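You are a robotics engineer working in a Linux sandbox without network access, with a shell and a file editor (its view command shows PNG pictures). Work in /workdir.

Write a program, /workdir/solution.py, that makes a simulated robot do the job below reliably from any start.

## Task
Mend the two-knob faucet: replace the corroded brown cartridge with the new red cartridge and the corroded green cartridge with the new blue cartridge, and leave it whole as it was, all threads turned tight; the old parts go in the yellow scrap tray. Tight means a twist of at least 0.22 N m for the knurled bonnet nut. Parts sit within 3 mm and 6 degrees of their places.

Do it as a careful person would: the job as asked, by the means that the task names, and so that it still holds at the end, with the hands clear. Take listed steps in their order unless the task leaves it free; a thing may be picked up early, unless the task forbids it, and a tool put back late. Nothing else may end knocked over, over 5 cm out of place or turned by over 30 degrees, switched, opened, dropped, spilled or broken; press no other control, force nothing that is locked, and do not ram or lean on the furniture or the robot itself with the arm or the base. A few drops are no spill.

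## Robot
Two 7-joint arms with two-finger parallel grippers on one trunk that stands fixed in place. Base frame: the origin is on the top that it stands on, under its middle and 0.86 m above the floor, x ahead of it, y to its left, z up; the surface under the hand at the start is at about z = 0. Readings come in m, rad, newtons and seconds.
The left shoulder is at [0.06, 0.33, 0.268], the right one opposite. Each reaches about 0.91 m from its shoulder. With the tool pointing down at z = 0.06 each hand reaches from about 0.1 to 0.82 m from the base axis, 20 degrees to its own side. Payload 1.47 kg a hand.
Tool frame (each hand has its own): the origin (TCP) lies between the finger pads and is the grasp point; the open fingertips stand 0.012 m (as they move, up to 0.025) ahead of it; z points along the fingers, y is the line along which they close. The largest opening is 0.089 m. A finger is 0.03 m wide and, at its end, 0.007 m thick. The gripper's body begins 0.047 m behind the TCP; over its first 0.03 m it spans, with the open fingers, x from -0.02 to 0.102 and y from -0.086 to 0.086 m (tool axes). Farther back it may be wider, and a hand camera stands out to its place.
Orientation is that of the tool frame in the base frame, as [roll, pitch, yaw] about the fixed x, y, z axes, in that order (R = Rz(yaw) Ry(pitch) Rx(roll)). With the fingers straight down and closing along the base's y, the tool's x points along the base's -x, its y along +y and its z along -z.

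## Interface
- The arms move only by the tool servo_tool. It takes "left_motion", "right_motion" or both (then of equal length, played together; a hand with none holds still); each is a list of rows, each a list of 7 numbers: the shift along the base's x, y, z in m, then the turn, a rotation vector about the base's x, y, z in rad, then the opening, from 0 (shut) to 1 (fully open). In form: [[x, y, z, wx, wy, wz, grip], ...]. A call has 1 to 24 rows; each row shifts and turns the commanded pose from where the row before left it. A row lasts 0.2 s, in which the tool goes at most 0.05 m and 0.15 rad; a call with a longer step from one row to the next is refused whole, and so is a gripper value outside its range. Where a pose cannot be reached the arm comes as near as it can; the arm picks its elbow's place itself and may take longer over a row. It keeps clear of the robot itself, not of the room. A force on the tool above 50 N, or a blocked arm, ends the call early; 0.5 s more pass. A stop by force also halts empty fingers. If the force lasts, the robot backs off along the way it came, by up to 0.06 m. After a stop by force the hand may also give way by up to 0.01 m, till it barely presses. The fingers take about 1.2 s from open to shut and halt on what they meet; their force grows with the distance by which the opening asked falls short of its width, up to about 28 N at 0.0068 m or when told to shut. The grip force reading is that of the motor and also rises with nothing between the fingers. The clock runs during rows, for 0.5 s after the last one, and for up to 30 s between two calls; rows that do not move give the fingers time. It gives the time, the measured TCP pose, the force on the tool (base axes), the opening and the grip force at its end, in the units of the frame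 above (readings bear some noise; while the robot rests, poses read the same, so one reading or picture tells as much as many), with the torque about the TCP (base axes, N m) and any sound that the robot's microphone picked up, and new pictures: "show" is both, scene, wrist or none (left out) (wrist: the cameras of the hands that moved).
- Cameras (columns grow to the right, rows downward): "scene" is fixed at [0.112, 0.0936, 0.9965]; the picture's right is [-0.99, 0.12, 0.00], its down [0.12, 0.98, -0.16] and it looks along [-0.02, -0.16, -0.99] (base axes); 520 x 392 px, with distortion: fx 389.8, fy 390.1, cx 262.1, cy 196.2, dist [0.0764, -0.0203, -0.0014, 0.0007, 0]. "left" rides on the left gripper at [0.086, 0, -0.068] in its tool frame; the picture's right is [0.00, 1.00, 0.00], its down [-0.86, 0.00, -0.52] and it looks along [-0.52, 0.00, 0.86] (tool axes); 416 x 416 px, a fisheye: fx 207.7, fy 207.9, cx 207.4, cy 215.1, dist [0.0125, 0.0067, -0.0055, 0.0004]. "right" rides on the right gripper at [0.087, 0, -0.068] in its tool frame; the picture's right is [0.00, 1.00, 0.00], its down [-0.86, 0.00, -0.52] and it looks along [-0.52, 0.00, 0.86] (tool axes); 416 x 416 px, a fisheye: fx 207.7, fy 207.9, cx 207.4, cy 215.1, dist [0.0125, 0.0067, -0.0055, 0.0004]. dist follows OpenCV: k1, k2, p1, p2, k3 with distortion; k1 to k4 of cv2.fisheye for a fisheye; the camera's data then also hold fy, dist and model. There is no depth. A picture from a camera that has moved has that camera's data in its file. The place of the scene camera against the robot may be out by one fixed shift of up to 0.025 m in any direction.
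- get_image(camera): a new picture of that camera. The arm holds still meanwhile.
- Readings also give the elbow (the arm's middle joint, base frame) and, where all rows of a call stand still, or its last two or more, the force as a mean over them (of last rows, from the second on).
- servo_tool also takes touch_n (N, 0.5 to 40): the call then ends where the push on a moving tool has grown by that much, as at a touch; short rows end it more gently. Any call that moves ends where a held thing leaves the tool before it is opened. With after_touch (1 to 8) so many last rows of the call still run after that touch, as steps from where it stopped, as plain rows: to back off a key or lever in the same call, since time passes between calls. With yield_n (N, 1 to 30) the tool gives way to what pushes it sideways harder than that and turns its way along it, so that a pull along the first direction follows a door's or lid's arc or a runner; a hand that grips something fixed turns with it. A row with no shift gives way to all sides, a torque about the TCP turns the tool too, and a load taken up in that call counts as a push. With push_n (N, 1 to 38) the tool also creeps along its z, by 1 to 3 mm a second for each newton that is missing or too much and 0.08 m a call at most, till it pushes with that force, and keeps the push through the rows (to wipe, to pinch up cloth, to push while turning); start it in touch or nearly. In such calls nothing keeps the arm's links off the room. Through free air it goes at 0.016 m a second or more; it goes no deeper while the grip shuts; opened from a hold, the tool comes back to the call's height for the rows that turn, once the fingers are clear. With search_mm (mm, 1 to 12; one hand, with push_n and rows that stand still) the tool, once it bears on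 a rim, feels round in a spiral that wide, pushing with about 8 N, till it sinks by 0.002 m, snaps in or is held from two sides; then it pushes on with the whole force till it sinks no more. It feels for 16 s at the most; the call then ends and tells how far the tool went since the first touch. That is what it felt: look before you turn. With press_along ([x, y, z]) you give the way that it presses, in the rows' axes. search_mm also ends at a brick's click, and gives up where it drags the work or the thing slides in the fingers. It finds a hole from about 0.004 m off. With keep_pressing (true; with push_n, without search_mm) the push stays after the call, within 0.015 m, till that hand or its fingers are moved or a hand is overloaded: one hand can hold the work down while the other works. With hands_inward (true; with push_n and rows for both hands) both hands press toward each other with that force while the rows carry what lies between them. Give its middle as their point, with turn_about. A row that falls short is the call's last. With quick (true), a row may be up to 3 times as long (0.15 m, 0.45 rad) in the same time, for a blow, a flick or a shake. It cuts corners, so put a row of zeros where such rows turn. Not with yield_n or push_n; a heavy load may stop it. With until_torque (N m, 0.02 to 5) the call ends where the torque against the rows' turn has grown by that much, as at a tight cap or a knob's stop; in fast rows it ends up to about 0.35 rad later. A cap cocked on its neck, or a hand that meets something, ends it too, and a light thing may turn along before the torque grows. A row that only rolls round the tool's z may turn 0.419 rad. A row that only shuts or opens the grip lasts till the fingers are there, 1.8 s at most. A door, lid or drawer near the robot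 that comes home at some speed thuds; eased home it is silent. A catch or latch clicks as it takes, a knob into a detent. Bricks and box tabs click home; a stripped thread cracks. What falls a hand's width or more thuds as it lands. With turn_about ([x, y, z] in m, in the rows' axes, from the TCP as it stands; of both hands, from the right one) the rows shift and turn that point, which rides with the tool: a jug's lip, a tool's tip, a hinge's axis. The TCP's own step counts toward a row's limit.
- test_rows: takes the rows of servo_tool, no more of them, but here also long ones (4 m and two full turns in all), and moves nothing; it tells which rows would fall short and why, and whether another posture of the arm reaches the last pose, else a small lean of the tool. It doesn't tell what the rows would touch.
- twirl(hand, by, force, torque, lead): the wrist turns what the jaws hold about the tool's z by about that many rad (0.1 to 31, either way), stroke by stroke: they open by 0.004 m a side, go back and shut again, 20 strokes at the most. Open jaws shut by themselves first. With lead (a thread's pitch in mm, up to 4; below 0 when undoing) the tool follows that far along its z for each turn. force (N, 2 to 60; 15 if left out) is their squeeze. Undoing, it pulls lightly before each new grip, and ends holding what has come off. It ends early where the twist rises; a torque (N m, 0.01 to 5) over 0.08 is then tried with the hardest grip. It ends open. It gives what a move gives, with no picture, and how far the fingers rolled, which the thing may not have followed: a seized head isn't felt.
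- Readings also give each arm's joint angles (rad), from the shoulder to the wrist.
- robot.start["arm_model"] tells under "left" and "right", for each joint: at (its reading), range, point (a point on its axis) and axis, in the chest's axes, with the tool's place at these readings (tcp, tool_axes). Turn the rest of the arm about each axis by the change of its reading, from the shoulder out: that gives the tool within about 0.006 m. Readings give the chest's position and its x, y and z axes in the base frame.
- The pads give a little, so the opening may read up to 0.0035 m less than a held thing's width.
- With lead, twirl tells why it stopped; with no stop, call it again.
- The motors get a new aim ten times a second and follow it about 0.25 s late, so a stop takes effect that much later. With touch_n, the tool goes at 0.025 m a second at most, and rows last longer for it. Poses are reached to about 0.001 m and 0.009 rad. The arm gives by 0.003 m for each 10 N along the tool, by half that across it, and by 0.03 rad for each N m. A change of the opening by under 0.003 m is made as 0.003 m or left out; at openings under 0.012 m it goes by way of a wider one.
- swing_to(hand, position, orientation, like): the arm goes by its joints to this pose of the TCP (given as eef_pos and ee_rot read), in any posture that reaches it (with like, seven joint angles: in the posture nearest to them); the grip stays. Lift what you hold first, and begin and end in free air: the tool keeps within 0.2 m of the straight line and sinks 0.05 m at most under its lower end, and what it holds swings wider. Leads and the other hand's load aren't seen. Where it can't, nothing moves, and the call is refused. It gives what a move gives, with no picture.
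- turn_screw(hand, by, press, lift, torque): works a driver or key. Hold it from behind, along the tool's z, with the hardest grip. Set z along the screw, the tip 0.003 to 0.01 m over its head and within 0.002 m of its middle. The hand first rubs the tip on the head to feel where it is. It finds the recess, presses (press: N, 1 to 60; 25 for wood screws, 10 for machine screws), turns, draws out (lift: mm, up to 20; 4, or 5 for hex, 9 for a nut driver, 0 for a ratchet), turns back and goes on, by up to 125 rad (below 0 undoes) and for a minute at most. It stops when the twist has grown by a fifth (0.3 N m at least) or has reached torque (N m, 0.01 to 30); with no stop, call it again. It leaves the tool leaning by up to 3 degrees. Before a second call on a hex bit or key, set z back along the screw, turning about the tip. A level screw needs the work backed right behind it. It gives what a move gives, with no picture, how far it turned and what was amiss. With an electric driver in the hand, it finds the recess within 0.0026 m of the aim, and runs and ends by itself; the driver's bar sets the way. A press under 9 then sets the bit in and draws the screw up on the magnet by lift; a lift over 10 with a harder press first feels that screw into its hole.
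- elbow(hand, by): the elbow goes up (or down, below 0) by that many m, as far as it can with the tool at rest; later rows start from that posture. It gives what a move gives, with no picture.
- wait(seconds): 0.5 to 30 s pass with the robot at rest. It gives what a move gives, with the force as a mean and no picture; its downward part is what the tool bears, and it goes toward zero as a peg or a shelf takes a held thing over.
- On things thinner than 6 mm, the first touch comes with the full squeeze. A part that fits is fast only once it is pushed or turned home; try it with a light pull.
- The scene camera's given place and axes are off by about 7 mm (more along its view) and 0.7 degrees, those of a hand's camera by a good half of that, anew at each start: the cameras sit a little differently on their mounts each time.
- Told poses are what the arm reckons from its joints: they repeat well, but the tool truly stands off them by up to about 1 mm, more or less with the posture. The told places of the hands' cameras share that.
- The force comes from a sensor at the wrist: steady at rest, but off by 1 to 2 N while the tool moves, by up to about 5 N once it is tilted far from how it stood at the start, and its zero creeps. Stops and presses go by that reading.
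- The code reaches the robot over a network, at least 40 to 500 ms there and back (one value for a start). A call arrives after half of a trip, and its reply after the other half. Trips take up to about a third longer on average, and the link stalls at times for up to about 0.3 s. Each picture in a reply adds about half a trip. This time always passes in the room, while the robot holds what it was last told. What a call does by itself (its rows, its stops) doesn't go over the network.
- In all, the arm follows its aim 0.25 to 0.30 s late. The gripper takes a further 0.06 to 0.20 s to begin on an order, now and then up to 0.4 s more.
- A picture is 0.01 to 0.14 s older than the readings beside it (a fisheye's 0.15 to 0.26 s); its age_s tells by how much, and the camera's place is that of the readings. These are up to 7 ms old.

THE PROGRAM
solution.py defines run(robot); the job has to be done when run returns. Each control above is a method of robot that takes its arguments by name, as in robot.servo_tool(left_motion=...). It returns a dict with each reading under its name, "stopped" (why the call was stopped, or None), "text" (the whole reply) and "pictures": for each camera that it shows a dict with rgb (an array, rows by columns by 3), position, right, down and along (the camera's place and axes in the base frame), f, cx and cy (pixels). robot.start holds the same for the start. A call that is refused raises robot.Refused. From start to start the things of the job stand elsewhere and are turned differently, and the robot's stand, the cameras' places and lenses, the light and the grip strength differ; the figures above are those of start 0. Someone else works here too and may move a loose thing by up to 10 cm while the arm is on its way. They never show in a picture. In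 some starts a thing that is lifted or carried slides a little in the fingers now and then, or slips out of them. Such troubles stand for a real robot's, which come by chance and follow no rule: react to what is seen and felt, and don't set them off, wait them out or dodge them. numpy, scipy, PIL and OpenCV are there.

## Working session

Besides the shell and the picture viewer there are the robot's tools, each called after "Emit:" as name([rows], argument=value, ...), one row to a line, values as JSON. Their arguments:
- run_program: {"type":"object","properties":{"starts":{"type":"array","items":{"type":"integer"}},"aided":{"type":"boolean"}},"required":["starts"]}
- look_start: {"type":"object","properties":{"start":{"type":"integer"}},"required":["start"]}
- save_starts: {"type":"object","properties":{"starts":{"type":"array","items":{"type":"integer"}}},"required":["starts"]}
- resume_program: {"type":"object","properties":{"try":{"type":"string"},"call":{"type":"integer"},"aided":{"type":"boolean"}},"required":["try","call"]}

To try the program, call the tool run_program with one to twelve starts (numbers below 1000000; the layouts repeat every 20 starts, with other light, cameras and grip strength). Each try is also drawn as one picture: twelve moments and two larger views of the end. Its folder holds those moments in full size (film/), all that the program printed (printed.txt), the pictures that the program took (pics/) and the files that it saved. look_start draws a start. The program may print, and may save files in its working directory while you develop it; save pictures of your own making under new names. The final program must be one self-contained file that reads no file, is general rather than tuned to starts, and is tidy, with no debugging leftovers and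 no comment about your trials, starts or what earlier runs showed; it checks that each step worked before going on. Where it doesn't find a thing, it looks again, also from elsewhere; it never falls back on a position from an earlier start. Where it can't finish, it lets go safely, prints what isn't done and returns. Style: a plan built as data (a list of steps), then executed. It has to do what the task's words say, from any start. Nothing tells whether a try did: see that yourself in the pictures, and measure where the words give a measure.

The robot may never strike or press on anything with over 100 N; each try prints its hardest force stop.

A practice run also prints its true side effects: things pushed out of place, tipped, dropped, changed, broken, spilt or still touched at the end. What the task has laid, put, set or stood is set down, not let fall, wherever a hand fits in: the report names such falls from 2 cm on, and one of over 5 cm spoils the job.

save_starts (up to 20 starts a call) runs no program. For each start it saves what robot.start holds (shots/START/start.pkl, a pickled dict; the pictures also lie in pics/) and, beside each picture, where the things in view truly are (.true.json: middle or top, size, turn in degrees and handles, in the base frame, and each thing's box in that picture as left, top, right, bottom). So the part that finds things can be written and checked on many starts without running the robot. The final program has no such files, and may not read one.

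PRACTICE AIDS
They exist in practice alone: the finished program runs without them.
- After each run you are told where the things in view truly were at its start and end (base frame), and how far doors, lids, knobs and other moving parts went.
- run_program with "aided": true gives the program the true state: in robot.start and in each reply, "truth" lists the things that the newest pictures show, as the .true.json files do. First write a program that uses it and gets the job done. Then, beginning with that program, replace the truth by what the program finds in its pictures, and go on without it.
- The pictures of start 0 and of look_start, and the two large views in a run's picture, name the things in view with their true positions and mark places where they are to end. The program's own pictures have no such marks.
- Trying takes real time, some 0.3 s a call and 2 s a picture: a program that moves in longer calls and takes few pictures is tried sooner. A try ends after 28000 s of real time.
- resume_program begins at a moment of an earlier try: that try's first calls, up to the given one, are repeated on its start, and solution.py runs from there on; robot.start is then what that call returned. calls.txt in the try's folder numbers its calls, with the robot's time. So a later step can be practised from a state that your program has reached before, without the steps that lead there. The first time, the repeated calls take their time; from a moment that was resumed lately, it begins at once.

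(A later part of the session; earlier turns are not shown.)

```bash
cd /workdir; cat src/2_view.py src/3_things.py
```

```text
# ---------------------------------------------------------------- pictures

def ramp(value, middle, width):
    return np.clip((value - middle) / width, -1, 1)


# From -1 (not at all) to 1 (fully), given red, green and blue as shares of the brightest of them.
COLOURS = {
    "red": lambda r, g, b: ramp(r - g - abs(g - b), 0.3, 0.2),
    "blue": lambda r, g, b: ramp(b - np.maximum(r, g), 0.17, 0.2),
    "green": lambda r, g, b: np.minimum(ramp(g - r, 0.12, 0.15), ramp(g - b, 0.08, 0.08)),
    "white": lambda r, g, b: ramp(np.minimum(np.minimum(r, g), b), 0.62, 0.15).clip(-0.4),
    "stem": lambda r, g, b: np.minimum(ramp(b, 0.3, -0.1), ramp(g, 0.4, 0.1)).clip(-0.4),
    "brass": lambda r, g, b: ramp(g - b, 0.40, 0.08),
    "yellow": lambda r, g, b: np.minimum(ramp(g - b, 0.45, 0.12), ramp(g - r, -0.25, 0.06)),
    "brown": lambda r, g, b: np.minimum(ramp(r - g, 0.27, 0.08), ramp(b - g, -0.27, 0.08)),
}

# A convex piece of a thing: it shows its colour (weight above 0), only hides what is behind it (0),
# or is a border in which the colour must not go on (below 0).
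Mark = namedtuple("Mark", "points colour weight")


class View:
    """A picture from a hand's fisheye camera, whose mounting error is given in the tool's axes."""

    def __init__(self, picture, tool, error=np.zeros(6), gains=np.ones(3)):
        self.picture, self.tool, self.gains = picture, tool, gains
        self.focal, self.middle = vec(picture["f"], picture["fy"]), vec(picture["cx"], picture["cy"])
        self.bend = [*picture["dist"][::-1], 1]
        self.origin = np.array(picture["position"]) + tool @ error[:3]
        self.axes = np.array([picture["right"], picture["down"], picture["along"]]) @ spun(tool @ error[3:]).T
        self.size = np.array(picture["rgb"].shape[1::-1])
        self.maps = {}

    def project(self, points):
        """The pixels of points."""
        local = (points - self.origin) @ self.axes.T
        off = np.hypot(local[..., 0], local[..., 1]) + 1e-9
        angle = np.minimum(np.arctan2(off, local[..., 2]), 1.5)
        return local[..., :2] * (angle * np.polyval(self.bend, angle ** 2) / off)[..., None] * self.focal + self.middle

    def on_level(self, pixel, z):
        """The point at this height, or the points at these heights, that a pixel shows."""
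        plane = (pixel - self.middle) / self.focal
        off = angle = np.linalg.norm(plane) + 1e-9
        for _ in range(5):
            angle = off / np.polyval(self.bend, angle ** 2)
        ray = vec(*(plane / off * math.sin(angle)), math.cos(angle)) @ self.axes
        return self.origin + np.multiply.outer(z - self.origin[2], ray / min(ray[2], -0.05))

    def shows(self, points):
        """Whether points lie in the clear part of the picture, ahead of the fingers."""
        pixels = self.project(points)
        return (np.linalg.norm(pixels - self.middle, axis=-1) < 195) & (pixels[..., 1] < self.middle[1] + 80)

    def sample(self, image, points):
        """The values of an image of this view where it shows the points."""
        pixels = np.clip(np.round(self.project(points)).astype(int), 0, self.size - 1)
        return image[pixels[..., 1], pixels[..., 0]]

    def shade(self, colour):
        """How much each pixel has of a colour."""
        if colour not in self.maps:
            rgb = (self.picture["rgb"] * self.gains).astype(np.float32)
            bright = rgb.max(2)
            if colour == "dark":
                closed = cv2.morphologyEx(bright, cv2.MORPH_CLOSE, np.ones((35, 35), np.uint8))
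                self.maps[colour] = ramp(-bright / (closed + 10), -0.55, 0.25)
            else:
                shares = np.moveaxis(rgb, 2, 0) / (bright + 10)
                self.maps[colour] = COLOURS[colour](*shares) * np.clip((bright - 22) / 25, 0, 1)
        return self.maps[colour]

    def has(self, colour, point, reach):
        """Whether a colour shows within this reach of a point."""
        return self.sample(self.shade(colour), point + reach * block(*[(-0.015, 0.015)] * 3) / 0.015).max() > 0.2

    def blobs(self, colour):
        """The middles and areas of the patches of a colour."""
        _, _, stats, middles = cv2.connectedComponentsWithStats((self.shade(colour) > 0.2).astype(np.uint8))
        return [(middle, area) for middle, area in zip(middles[1:], stats[1:, cv2.CC_STAT_AREA]) if area >= 6]

    def match(self, marks, pose):
        """Paint the marks at a pose, near ones first; give the pixels that bear them out, and all their pixels."""
        free = np.ones(self.size[::-1], np.float32)
        score = area = 0.0
        placed = [(pose(mark.points), mark) for mark in marks]
        placed.sort(key=lambda item: (item[1].weight < 0, np.linalg.norm(item[0].mean(0) - self.origin)))
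        for points, mark in placed:
            hull = cv2.convexHull(self.project(points).astype(np.float32))[:, 0]
            left, top = np.maximum(hull.min(0), 0).astype(int)
            right, bottom = np.minimum(hull.max(0) + 2, self.size).astype(int)
            if len(hull) < 3 or right <= left or bottom <= top:
                continue
            edges = np.roll(hull, -1, 0) - hull
            edges /= np.hypot(*edges.T)[:, None] + 1e-9
            across = edges[:, 1:] * (hull[:, :1] - np.arange(left, right, dtype=np.float32))
            along = edges[:, :1] * (np.arange(top, bottom, dtype=np.float32) - hull[:, 1:])
            window = np.s_[top:bottom, left:right]
            painted = np.clip((across[:, None] + along[:, :, None]).min(0) + 0.5, 0, 1) * free[window]
            free[window] -= painted
            if mark.weight:
                shade = self.shade(mark.colour)[window]
                score += mark.weight * float((painted * (shade if mark.weight > 0 else np.maximum(shade, 0))).sum())
                area += max(mark.weight, 0) * float(painted.sum())
        return score, area

    def quality(self, marks, pose):
        """How well the picture bears out the marks at a pose, from -1 to 1."""
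        score, area = self.match(marks, pose)
        return score / (area + 4)


def score(views, marks, pose):
    return sum(view.match(marks, pose)[0] for view in views)


def fit(views, marks, pose, shifts=(AHEAD, LEFT), turns=()):
    """The pose near this one, shifted along and turned about the given axes, that the views bear out best."""
    pivot = pose(np.vstack([mark.points for mark in marks]).mean(0))
    shifts, turns = np.reshape(shifts, (-1, 3)), np.reshape(turns, (-1, 3))

    def moved(x):
        spin = spun(0.06 * x[len(shifts):] @ turns)
        return Pose(pivot + spin @ (pose.pos - pivot) + 0.002 * x[:len(shifts)] @ shifts, spin @ pose.rot)

    count = len(shifts) + len(turns)
    best = minimize(lambda x: -score(views, marks, moved(x)), np.zeros(count), method="Nelder-Mead",
                    options={"initial_simplex": np.vstack([np.zeros(count), np.eye(count)]),
                             "xatol": 0.03, "fatol": 0.1, "maxfev": 60 * count})
    return moved(best.x)


# ---------------------------------------------------------------- the things and their measures

VALVE = 0.051           # from the faucet's middle to each valve; the red side is +y, the spout points to -x
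BOARD_TOP = 0.012
TRAY_FLOOR = 0.004
BOARD_TINT = 1.418, 0.553       # the board's red and blue against its green, in white light
SIDES = {"red": 1, "blue": -1}

# solids and marks are given from the foot; seat: the foot's height when fitted; grip: the TCP's place;
# width: what the jaws read when they hold it; opening: how far they open for it.
Kind = namedtuple("Kind", "name solids marks seat grip width opening")


def disc(radius, z, x=0.0, y=0.0):
    return drum(radius, z, z, x, y)


def knob(colour):
    body = drum(0.0205, 0, 0.032)
    marks = [Mark(disc(0.009, 0.032), colour, 1), Mark(body, colour, -0.5)]
    return Kind("knob", [body], marks, 0.09, vec(0, 0, 0.028), 0.0405, 0.056)


def cartridge(colour, body_colour):
    collar, body, stem = drum(0.0068, 0.027, 0.041), drum(0.0103, 0, 0.027), drum(0.0038, 0.041, 0.06)
    marks = [Mark(collar, colour, 1), Mark(body, body_colour, 0.15), Mark(stem, "stem", 0.4),
             Mark(drum(0.016, 0.015, 0.05), colour, -0.5)]
    return Kind("cartridge", [collar, body, stem], marks, 0.0515, vec(0, 0, 0.0555), 0.0148, 0.038)


def nut():
    body = drum(0.0185, 0, 0.017)
    marks = [Mark(body, "brass", 1), Mark(disc(0.007, 0.017), "brass", 0), Mark(disc(0.026, 0), "brass", -1)]
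    return Kind("nut", [body], marks, 0.0655, vec(0, 0, 0.027), 0.0365, 0.052)


def cover():
    solids = [block((-0.0275, 0.0275), (-0.078, 0.078), (0, 0.045)),
              block((-0.096, 0.012), (-0.011, 0.011), (0.055, 0.104))]
    dot = disc(0.0045, 0) @ turn(LEFT, math.pi / 2)
    marks = [Mark(disc(0.0085, 0.045, 0, side * VALVE), "dark", 1) for side in (1, -1)]
    marks += [Mark(dot + (-0.0275, side * 0.0475, 0.024), colour, 1) for colour, side in SIDES.items()]
    return Kind("cover", solids, marks, 0.044, vec(-0.012, 0, 0.091), 0.0207, 0.045)


def tray():
    box = block((-0.0425, 0.0425), (-0.055, 0.055), (0, 0.022))
    marks = [Mark(box, "yellow", 1), Mark(block((-0.06, 0.06), (-0.072, 0.072), (0, 0)), "yellow", -1)]
    return Kind("tray", [box], marks, None, None, None, None)


# The faucet's body on its pedestal, and the board that carries it and the spares' holder.
BOARD = block((-0.14, 0.06), (-0.27, 0.27), (BOARD_TOP, BOARD_TOP))
FIXTURE = [BOARD, block((-0.036, 0.036), (-0.087, 0.087), (0.045, 0.045)),
           block((-0.006, 0.006), (-VALVE, VALVE), (0.06, 0.06)), disc(0.008, 0.072),
           disc(0.016, 0.076, 0, VALVE), disc(0.016, 0.076, 0, -VALVE),
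           block((-0.132, -0.09), (-0.256, -0.152), (0.027, 0.027))]
PLATE_DOTS = [[Mark(disc(0.0045, 0.044, -0.0228, side * VALVE), colour, 1)] for colour, side in SIDES.items()]

# Room that is left to the neighbouring things: low and tall ones behind the board, the wall's shelf, those at each end.
KEEP_OUT = [block((0.1, 0.5), (-0.9, 0.9), (0.045, 0.045)), block((0.145, 0.5), (-0.9, 0.9), (0.19, 0.19)),
            block((0.235, 0.5), (-0.9, 0.9), (1, 1)), block((-0.14, 0.5), (0.29, 0.9), (0.09, 0.09)),
            block((-0.14, 0.5), (-0.9, -0.445), (0.19, 0.19))]
UNSEEN = [block((0, 0.9), (-0.9, 0.9), (0.2, 0.2)), block((0.49, 0.9), (-0.9, 0.9), (1, 1))]
TRUNK = [disc(0.051, 0.085), block((-0.1, 0.05), (-0.032, 0.032), (1, 1)),
         *(disc(radius, z, 0.06, y) for radius, z in ((0.064, 0.015), (0.05, 1)) for y in (0.33, -0.33))]


class Part:
    """A thing of the job; its place is "seat", "bench", "hand", "tray" or None when it has to be looked for."""

    def __init__(self, name, kind, side=0, place=None):
        self.name, self.kind, self.side, self.place = name, kind, side, place
        self.pose = None
        self.points = np.vstack(kind.solids)


class Relief:
    """The heights of what stands on the table, on a grid."""
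    CELL, CORNER, SIZE = 0.0025, vec(-0.3, -0.9), np.array([480, 720])

    def __init__(self, solids):
        self.grids = {0: np.zeros(self.SIZE[::-1], np.float32)}
        for points in sorted(solids, key=lambda points: points[:, 2].max()):
            cv2.fillConvexPoly(self.grids[0], cv2.convexHull(self.cells(points)), float(points[:, 2].max()))

    def cells(self, points):
        return np.clip(np.round((points[..., :2] - self.CORNER) / self.CELL), 0, self.SIZE - 1).astype(np.int32)

    def under(self, points, margin=0.0):
        """The greatest height within a margin of each point."""
        cells = round(margin / self.CELL)
        if cells not in self.grids:
            kernel = cv2.getStructuringElement(cv2.MORPH_ELLIPSE, (2 * cells + 1,) * 2)
            self.grids[cells] = cv2.dilate(self.grids[0], kernel)
        index = self.cells(points)
        return self.grids[cells][index[..., 1], index[..., 0]]

    def hides(self, point, eye):
        """Whether something stands in the line of sight."""
        line = point + np.outer(np.arange(0.012, 0.2, 0.004), unit(eye - point))
        return bool(np.any(line[:, 2] < self.under(line)))

    def room(self, points, margin):
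        """How far the points stay above what lies within a margin of them."""
        return float((points[:, 2] - self.under(points, margin)).min())
```

```bash
cd /workdir; cat src/4_motion.py src/5_find.py
```

```text
# ---------------------------------------------------------------- moving among the things

Option = namedtuple("Option", "arm pose cost", defaults=[0.0])


class Bench:
    """Knows where the things are, and moves the hands so that they keep clear of them."""

    def __init__(self, robot):
        self.robot, self.readings = robot, dict(robot.start)
        self.arms = [Arm(robot, self.readings, side) for side in ("right", "left")]
        self.faucet, self.keep_out = None, []
        parts = [Part("cover", cover(), 0, "seat"), Part("tray", tray())]
        for (colour, side), old in zip(SIDES.items(), ("brown", "green")):
            parts += [Part(f"{colour} knob", knob(colour), side, "seat"), Part(f"{colour} nut", nut(), side, "seat"),
                      Part(f"{old} cartridge", cartridge(old, old), side, "seat"),
                      Part(f"{colour} cartridge", cartridge(colour, "white"), side)]
        self.parts = {part.name: part for part in parts}

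    def seat(self, part):
        """The pose of a part when it is fitted."""
        return self.faucet @ upright((0, part.side * VALVE, part.kind.seat))

    def set_faucet(self, pose):
        """Note where the faucet stands; what is fitted to it goes along."""
        self.faucet, self.keep_out = pose, self.keep_out or list(map(pose, KEEP_OUT))
        for part in self.parts.values():
            if part.place == "seat":
                part.pose = self.seat(part)

    def solids(self, but=()):
        """The shapes of the faucet and of the parts whose places are known."""
        return [*map(self.faucet, FIXTURE), *(part.pose(solid) for part in self.parts.values() for solid in part.kind.solids
                                              if part.place in ("seat", "bench", "tray") and part not in but)]

    def relief(self, but=()):
        return Relief(TRUNK + (self.keep_out + self.solids(but) if self.faucet else UNSEEN))

    def other(self, arm):
        return self.arms[arm is self.arms[0]]

    def strain(self, arm, pose, hand, relief):
        """How awkward a pose is; infinite where the hand would touch something or the arm cannot take it."""
        points = pose(hand)
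        if relief.room(points, 0.0025) < 0.001:
            return math.inf
        posture = arm.chain.posture(pose)
        if posture is None or arm.chain.margin(posture) < 0.1:
            return math.inf
        cramped = sum(relief.room(points, margin) < 0.001 for margin in (0.005, 0.01, 0.015))
        stretched = max(0.0, apart(pose.pos, arm.chain.points[0]) - 0.45)
        return 4 * max(0.0, 0.5 - arm.chain.margin(posture)) + 0.5 * cramped + 5 * stretched

    def route(self, arm, corners, goal, roll, relief):
        """Poses that lead by way of the corners to the goal, just high enough to pass over everything."""
        body = hand_points(max(arm.gap, arm.asked_gap))
        if arm.load:
            body = np.vstack([body, arm.load_pose(arm.load.points)])
        start, spin = arm.aim, rotvec(goal.rot @ turn(UP, -roll) @ arm.aim.rot.T)
        sweep = np.linalg.norm(spin + roll * start.rot[:, 2])
        stops = [(start.pos, 0), *zip(corners, (0, 1)), (goal.pos, 1)]
        samples = [(start.pos, 0)]
        for (here, begun), (there, ended) in zip(stops, stops[1:]):
            count = 3 * max(1, math.ceil(apart(here, there) / 0.04), math.ceil((ended - begun) * sweep / 0.135))
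            samples += [(here + (there - here) * k / count, begun + (ended - begun) * k / count)
                        for k in range(1, count + 1)]
        poses = [Pose(pos, spun(share * spin) @ start.rot @ turn(UP, share * roll)) for pos, share in samples]
        ends = [min(apart(pose.pos, end.pos) + 0.1 * angle_between(pose.rot, end.rot) for end in (start, goal))
                for pose in poses]
        need = np.array([pose.pos[2] + max(0.0, 0.012 - relief.room(pose(body), min(0.0125, 0.002 + 0.2 * way)))
                         for pose, way in zip(poses, ends)])
        if need.max() > 0.6:
            return None
        need = np.array([need[max(0, k - 2):k + 3].max() for k in range(0, len(poses), 3)])
        need = np.minimum(np.maximum.accumulate(need), np.maximum.accumulate(need[::-1])[::-1])
        return [Pose(at_height(pose.pos, z), pose.rot) for pose, z in zip(poses[::3], need)] + [goal]

    def travel(self, arm, goal, then=()):
        """Go to a pose from which the poses in then are in reach; False, without a move, where there is no way."""
        posture = arm.chain.posture(goal)
        if posture is None:
            return False
        self.raise_elbow(arm)
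        relief, roll = self.relief(), -arm.sign * (posture[6] - arm.joints[6])
        out = [vec(max(pos[0], 0.26), *pos[1:]) for pos in (arm.aim.pos, goal.pos)]
        for corners in ([], out, [out[0], out[0]], [out[1], out[1]]):
            poses = self.route(arm, corners, goal, roll, relief)
            if poses and arm.can_pass([*poses[:-1][::max(2, math.ceil(len(poses) / 18))], goal, *then]):
                self.expect_arrival(arm, arm.path(poses), goal)
                return True
        return False

    def expect_arrival(self, arm, reply, goal):
        self.check_load(arm)
        if np.linalg.norm(arm.pos - goal.pos) > 0.006 or angle_between(arm.rot, goal.rot) > 0.06:
            raise Trouble(f"the {arm.side} hand did not get through: {reply['stopped'] or 'out of reach'}")

    def check_load(self, arm):
        """Make sure that the hand still holds its part."""
        part = arm.load
        if part and arm.gap < arm.load_gap - 0.004:
            part.pose, part.place, arm.load = arm.pose @ arm.load_pose, None, None
            if apart(part.pose.pos, self.seat(part).pos) < 0.006:
                part.pose, part.place = self.seat(part), "seat"
            raise Trouble(f"the {part.name} slipped out of the fingers")

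    def raise_elbow(self, arm):
        """Bring a sunken elbow back up."""
        posture = arm.chain.posture(arm.pose)
        if posture is not None:
            sunk = arm.chain.forward(posture)[1][3, 2] - arm.readings[arm.side + "_elbow"][2]
            if sunk > 0.06:
                with suppress(self.robot.Refused):
                    arm.call("elbow", hand=arm.side, by=float(sunk))

    def reach(self, options, hover=0.0, gap=None, but=()):
        """Bring a hand over the least awkward of these poses, the other hand out of its way; give that option."""
        relief, hand = self.relief(but), hand_points(options[0].arm.gap if gap is None else gap)
        queue = [(option.cost + 0.15 * angle_between(option.pose.rot, option.arm.aim.rot) + 0.6 * option.arm.resting,
                  index, False) for index, option in enumerate(options)]
        heapq.heapify(queue)
        while queue and queue[0][0] < math.inf:
            cost, index, weighed = heapq.heappop(queue)
            option = options[index]
            if not weighed:
                heapq.heappush(queue, (cost + self.strain(option.arm, option.pose, hand, relief), index, True))
                continue
            self.rest(self.other(option.arm))
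            if gap is not None and not option.arm.load:
                option.arm.asked_gap = gap
            if self.travel(option.arm, option.pose.raised(hover), [option.pose]):
                return option
        raise Trouble("no hand finds a way there")

    def rest(self, arm):
        """Take a hand out to its side."""
        arm.resting = arm.resting or any(self.travel(arm, Pose(vec(0.33, arm.sign * 0.44, 0.3), down(arm.sign * yaw)))
                                         for yaw in (1.4, 2.2, -2.6))

    def look(self, pos, yaw=0.0, arms=None):
        """A view from a hand at about this place, turned by about this yaw."""
        busy = [arm for arm in self.arms if arm.load]
        shifts = ((0, 0, 0), (0, 0, 0.06), (0.08, 0, 0.06), (-0.08, 0, 0.12))
        options = [Option(arm, Pose(pos + shift, down(yaw + off)), abs(off) + 12 * np.linalg.norm(shift))
                   for arm in busy or arms or self.arms for shift in shifts for off in around(8)]
        return self.reach(options).arm.view()


# ---------------------------------------------------------------- finding the things

def pair_poses(view, left, right):
    """The level poses that put two marks, which differ only in y, on blobs of their colours."""
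    (x, y, z), spacing = left.points.mean(0), left.points[:, 1].mean() - right.points[:, 1].mean()
    return lambda level: [
        upright(at_height(a, level), math.atan2(b[0] - a[0], a[1] - b[1])) @ upright((-x, -y, 0))
        for a in (view.on_level(pixel, level + z) for pixel, _ in view.blobs(left.colour))
        for b in (view.on_level(pixel, level + z) for pixel, _ in view.blobs(right.colour))
        if abs(apart(a, b) - spacing) < 0.008]


def best_views(views, marks, pose, count):
    """The views that bear out the marks at a pose best."""
    return sorted(views, key=lambda view: -view.match(marks, pose)[0])[:count]


def support(views, marks, pose):
    """How well the three best views bear out the marks at a pose."""
    return sum(sorted([0, 0, 0] + [view.quality(marks, pose) for view in views])[-3:]) / 3


def lean(tilt, heading):
    """The axes of a round part whose top leans towards a heading."""
    return turn(UP, heading) @ turn(LEFT, tilt)


class Finder(Bench):
    """Finds the things in the pictures of the hands' cameras."""

    def landmarks(self):
        """Groups of marks that show where the faucet stands, as it is put together now, in its own axes."""
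        if self.parts["cover"].place != "seat":
            return PLATE_DOTS
        groups = []
        for colour, side in SIDES.items():
            if self.parts[f"{colour} knob"].place == "seat":
                groups.append([Mark(disc(0.009, 0.122, 0, side * VALVE), colour, 1)])
            elif self.parts[f"{colour} cartridge"].place == "seat":
                groups.append([Mark(drum(0.0068, 0.089, 0.0925, 0, side * VALVE), colour, 1),
                               Mark(drum(0.0038, 0.0925, 0.1115, 0, side * VALVE), colour, 0)])
        return groups

    def sightings(self, view):
        """The landmarks that a view shows near their expected places: where each belongs, and where it is seen."""
        found = []
        for marks in self.landmarks():
            pose = fit([view], marks, self.faucet)
            if view.quality(marks, pose) > 0.35:
                found.append((marks[0].points.mean(0), pose(marks[0].points.mean(0))))
        return found

    def faucet_in(self, views):
        """The faucet's pose where two of these views agree on it, or None."""
        if len(self.landmarks()) < 2:
            return None
        left, right = (marks[0] for marks in self.landmarks())
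        found = [(view, fit([view], [left, right], pose, turns=[UP]))
                 for view in views for pose in pair_poses(view, left, right)(0.0)]
        agreed = [(min(one.quality([left, right], pose), two.quality([left, right], twin)), pose)
                  for one, pose in found for two, twin in found if apart(one.origin, two.origin) > 0.1
                  and apart(pose.pos, twin.pos) < 0.025 and angle_between(pose.rot, twin.rot) < 0.15]
        quality, pose = max(agreed, key=lambda item: item[0], default=(0, None))
        return pose if quality > 0.25 else None

    def calibrate(self, arm, views):
        """Work out how a hand's camera sits and how it tints, and where the faucet is; give the corrected views."""
        seen = [(view, belongs, view.project(point)) for view in views for belongs, point in self.sightings(view)]
        if len(seen) < 8:
            raise Trouble("the knobs' caps are not seen well enough")

        def faucet(x):
            return self.faucet @ upright((x[6], x[7], 0), x[8])

        def misses(x):
            pixels = [View(view.picture, view.tool, x[:6]).project(faucet(x)(belongs)) - pixel
                      for view, belongs, pixel in seen]
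            return np.concatenate([*pixels, 0.3 * x[:3] / 0.003, 0.3 * x[3:6] / 0.005])

        x = least_squares(misses, np.zeros(9), loss="soft_l1", f_scale=0.5, x_scale=0.003).x
        self.set_faucet(faucet(x))
        wood = self.faucet(block((-0.07, -0.045), (-0.24, 0.14), (BOARD_TOP, BOARD_TOP)))
        r, g, b = np.vstack([view.sample(view.picture["rgb"], wood) for view in views]).T + 1.0
        arm.camera_error, arm.camera_gains = x[:6], vec(BOARD_TINT[0] / np.median(r / g), 1, BOARD_TINT[1] / np.median(b / g))
        return [View(view.picture, view.tool, arm.camera_error, arm.camera_gains) for view in views]

    def sight_faucet(self):
        """Measure anew where the faucet stands, as the board may have shifted."""
        for height in (0.19, 0.24, 0.3, 0.19):
            views = [self.look(self.faucet((0.02, side * 0.06, height))) for side in (1, -1)]
            seen = [sighting for view in views for sighting in self.sightings(view)]
            if len(seen) >= 2:
                belongs, found = (np.array(points) for points in zip(*seen))
                found = self.faucet.inverse()(found)
                spread = belongs[:, 1] - belongs[:, 1].mean()
                change = upright((0, 0, 0), -(spread @ found[:, 0]) / (spread @ spread + 1e-4))
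                return self.set_faucet(self.faucet @ upright(at_height((found - change(belongs)).mean(0), 0)) @ change)
            self.set_faucet(self.faucet_in(views) or self.faucet)
        raise Trouble("the faucet is not seen")

    def levels_at(self, point):
        """The heights of the surfaces on which something at about this place may rest."""
        heights = Relief(list(map(self.faucet, FIXTURE))).under(point + disc(0.015, 0))
        levels = {round(float(z), 3) for z in heights} | ({BOARD_TOP} if heights.any() else set())
        tray = self.parts["tray"]
        if tray.place and np.all(np.abs(tray.pose.inverse()(point)[:2]) < tray.points.max(0)[:2]):
            levels.add(tray.pose.pos[2] + TRAY_FLOOR)
        return levels

    def clues(self, part, views):
        """Points at which several views show a blob of the part's main colour and about its size."""
        key = part.kind.marks[0]
        size = np.ptp(key.points, axis=0).max()
        taken = [other.pose(mark.points.mean(0)) for other in self.parts.values() for mark in other.kind.marks
                 if other is not part and other.place and mark.colour == key.colour and mark.weight == 1]
        blocking = Relief(self.solids(but=[part, self.parts["tray"]]))
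        heights, clues = np.arange(0.004, 0.13, 0.004), []
        for view in views:
            for pixel, area in view.blobs(key.colour):
                line = view.on_level(pixel, heights)
                share = area / (size * view.focal[0] / np.linalg.norm(line[4] - view.origin)) ** 2
                if 0.1 < share < 2.0:
                    votes = sum(np.maximum(other.sample(other.shade(key.colour), line), 0) for other in views)
                    point = line[votes >= 0.85 * votes.max()].mean(0)
                    x, y, _ = self.faucet.inverse()(point)
                    if (x < 0.2 and abs(y) < 0.57 and not blocking.hides(point, view.origin)
                            and all(np.linalg.norm(point - spot) > 0.012 for spot in taken)):
                        clues.append(point)
        found = []
        while clues and len(found) < 6:
            near = np.linalg.norm(np.array(clues)[:, None] - np.array(clues), axis=2) < 0.6 * size
            group = near[near.sum(1).argmax()]
            if group.sum() < 2:
                break
            found.append(np.median(np.array(clues)[group], axis=0))
            clues = [clue for clue, used in zip(clues, group) if not used]
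        return found

    def stances(self, part, views, point, level):
        """The ways in which a part may rest on a level, with its main mark in the line of sight of a point."""
        marks, middle = part.kind.marks, part.kind.marks[0].points.mean(0)
        pixel = views[0].project(point)
        if part.kind.name == "tray":
            rough = [upright(at_height(point, level), yaw / 2) for yaw in around(6)]
            pose = max(rough, key=lambda pose: score(views, marks, pose))
            yield fit(views, marks, fit(views, marks, pose, 4 * np.eye(3)[:2], [3 * UP]), turns=[UP])
            return
        for tilt in (0, 0.9, math.pi / 2) if part.kind.name == "cartridge" else (0,):
            rots = [lean(tilt, heading) for heading in around(12)] if tilt else [np.eye(3)]
            rough = [Pose(views[0].on_level(pixel, level - ((part.points - middle) @ rot[2]).min()) - rot @ middle, rot)
                     for rot in rots]
            pose = max(rough, key=lambda pose: score(views, marks, pose))
            if tilt == 0.9:
                pose = fit(views, marks, pose, np.eye(3), [UP, pose.rot[:, 1]])
                pose = pose.raised(level - pose(part.points)[:, 2].min())
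            if abs(pose.tilt - tilt) < 0.5:
                yield fit(views, marks, pose, turns=[UP] if tilt else [])

    def poses_for(self, part, views):
        """Poses of a part that the views suggest."""
        marks = part.kind.marks
        if part.kind.name == "cover":
            rough = [pose for view in views for pair in (marks[:2], marks[2:]) for level in (0.0, BOARD_TOP, 0.044)
                     for pose in pair_poses(view, *pair)(level)]
            rough.sort(key=lambda pose: -support(views, marks, pose))
            return [fit(best_views(views, marks, pose, 4), marks, pose, turns=[UP]) for pose in rough[:4]]
        poses, blocking = [], Relief(self.solids(but=[part, self.parts["tray"]]))
        for point in self.clues(part, views):
            near = [view for view in views if view.shows(point) and view.has(marks[0].colour, point, 0.008)
                    and not blocking.hides(point, view.origin)]
            near = sorted(near, key=lambda view: np.linalg.norm(view.origin - point))[:5]
            if len(near) >= 2:
                stances = [pose for level in self.levels_at(point) for pose in self.stances(part, near, point, level)]
                poses.append(max(stances, key=lambda pose: score(near, marks, pose)))
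        return poses

    def ranked(self, part, views):
        """The poses of a part that the views bear out, best first."""
        rated = [(support(views, part.kind.marks, pose), pose) for pose in self.poses_for(part, views)]
        return [pose for rating, pose in sorted(rated, key=lambda item: -item[0]) if rating > 0.2]

    def views_from(self, places, arms=None):
        """Views from those of these places and yaws that a hand can reach."""
        views = []
        for pos, yaw in places:
            with suppress(Trouble):
                views.append(self.look(pos, yaw, arms))
        return views

    def sweep(self, side, yaw=0.0):
        """Places and yaws from which one half of the bench is seen."""
        return [(self.faucet((x, side * y, 0.27)), side * yaw)
                for x, y in ((0.09, 0.32), (-0.06, 0.32), (-0.06, 0.11), (0.09, 0.11))]

    def guesses(self, part):
        """Where a part may be: where it was last, then wherever sweeps over the bench suggest."""
        if part.pose:
            yield part.pose
        for yaw in (0.0, 1.6):
            yield from self.ranked(part, self.views_from(self.sweep(1, yaw) + self.sweep(-1, yaw)[::-1]))[:3]

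    def locate(self, part):
        """Look for a loose part, and measure its pose from close by."""
        part.place = None
        for guess in self.guesses(part):
            for _ in range(3):
                middle = guess(part.kind.marks[0].points.mean(0))
                over = vec(max(middle[0], 0.19), middle[1], 0.17 + 0.07 * (part.kind.name in ("cover", "tray")))
                poses = self.ranked(part, self.views_from([(over, yaw) for yaw in (-1.6, 0, 1.6)]))
                if not poses:
                    break
                guess, moved = poses[0], apart(poses[0].pos, guess.pos)
                if moved < 0.04:
                    part.pose, part.place = guess, "bench"
                    return
        raise Trouble(f"the {part.name} is not found")

    def confirm(self, arm, part):
        """Check in a fresh view that a part is where it is thought to be, and refine its pose."""
        view, marks = arm.view(), part.kind.marks
        turns = [UP] if part.kind.name in ("cover", "tray") or part.pose.tilt > 0.3 else []
        pose = fit([view], marks, part.pose, turns=turns)
        if view.quality(marks, pose) < 0.15 or apart(pose.pos, part.pose.pos) > 0.012:
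            return False
        part.pose = pose
        return True

    def find_faucet(self):
        """Find the faucet, from the first pictures or else from more views; give each hand's views."""
        views = {arm: [View(self.robot.start["pictures"][arm.side], arm.rot)] for arm in self.arms}
        for arm in self.arms:
            arm.move(Pose(vec(min(arm.pos[0], 0.3), arm.pos[1], max(arm.pos[2], 0.3)), arm.rot))
        right = self.arms[0]
        for x, y in ((0.33, -0.06), (0.33, 0.1), (0.26, -0.2), (0.26, 0), (0.26, 0.2), (0.38, 0), (0.33, -0.3), (0.33, 0.3)):
            pose = self.faucet_in(sum(views.values(), []))
            if pose:
                self.set_faucet(pose)
                return views
            views[right] += self.views_from([(vec(x, y, 0.33), 0.0)], [right])
        raise Trouble("the faucet is not found")

    def survey(self):
        """Find the faucet, get to know both cameras, and find the tray and the new cartridges."""
        own, views = self.find_faucet(), []
        for arm in self.arms[::-1]:
            near = [(self.faucet((0, -arm.sign * y * VALVE, z)), -arm.sign * quarters * math.pi / 2)
                    for y, z, quarters in ((0, 0.3, 1), (-1, 0.19, 1), (0, 0.3, -1), (1, 0.19, -1), (1, 0.19, 0),
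                                           (-1, 0.19, 0), (0, 0.3, 0))]
            views += self.calibrate(arm, own[arm] + self.views_from(self.sweep(arm.sign) + near, [arm]))
        for part in self.parts.values():
            if part.place is None:
                part.pose = next(iter(self.ranked(part, views)), None)
                self.locate(part)
```

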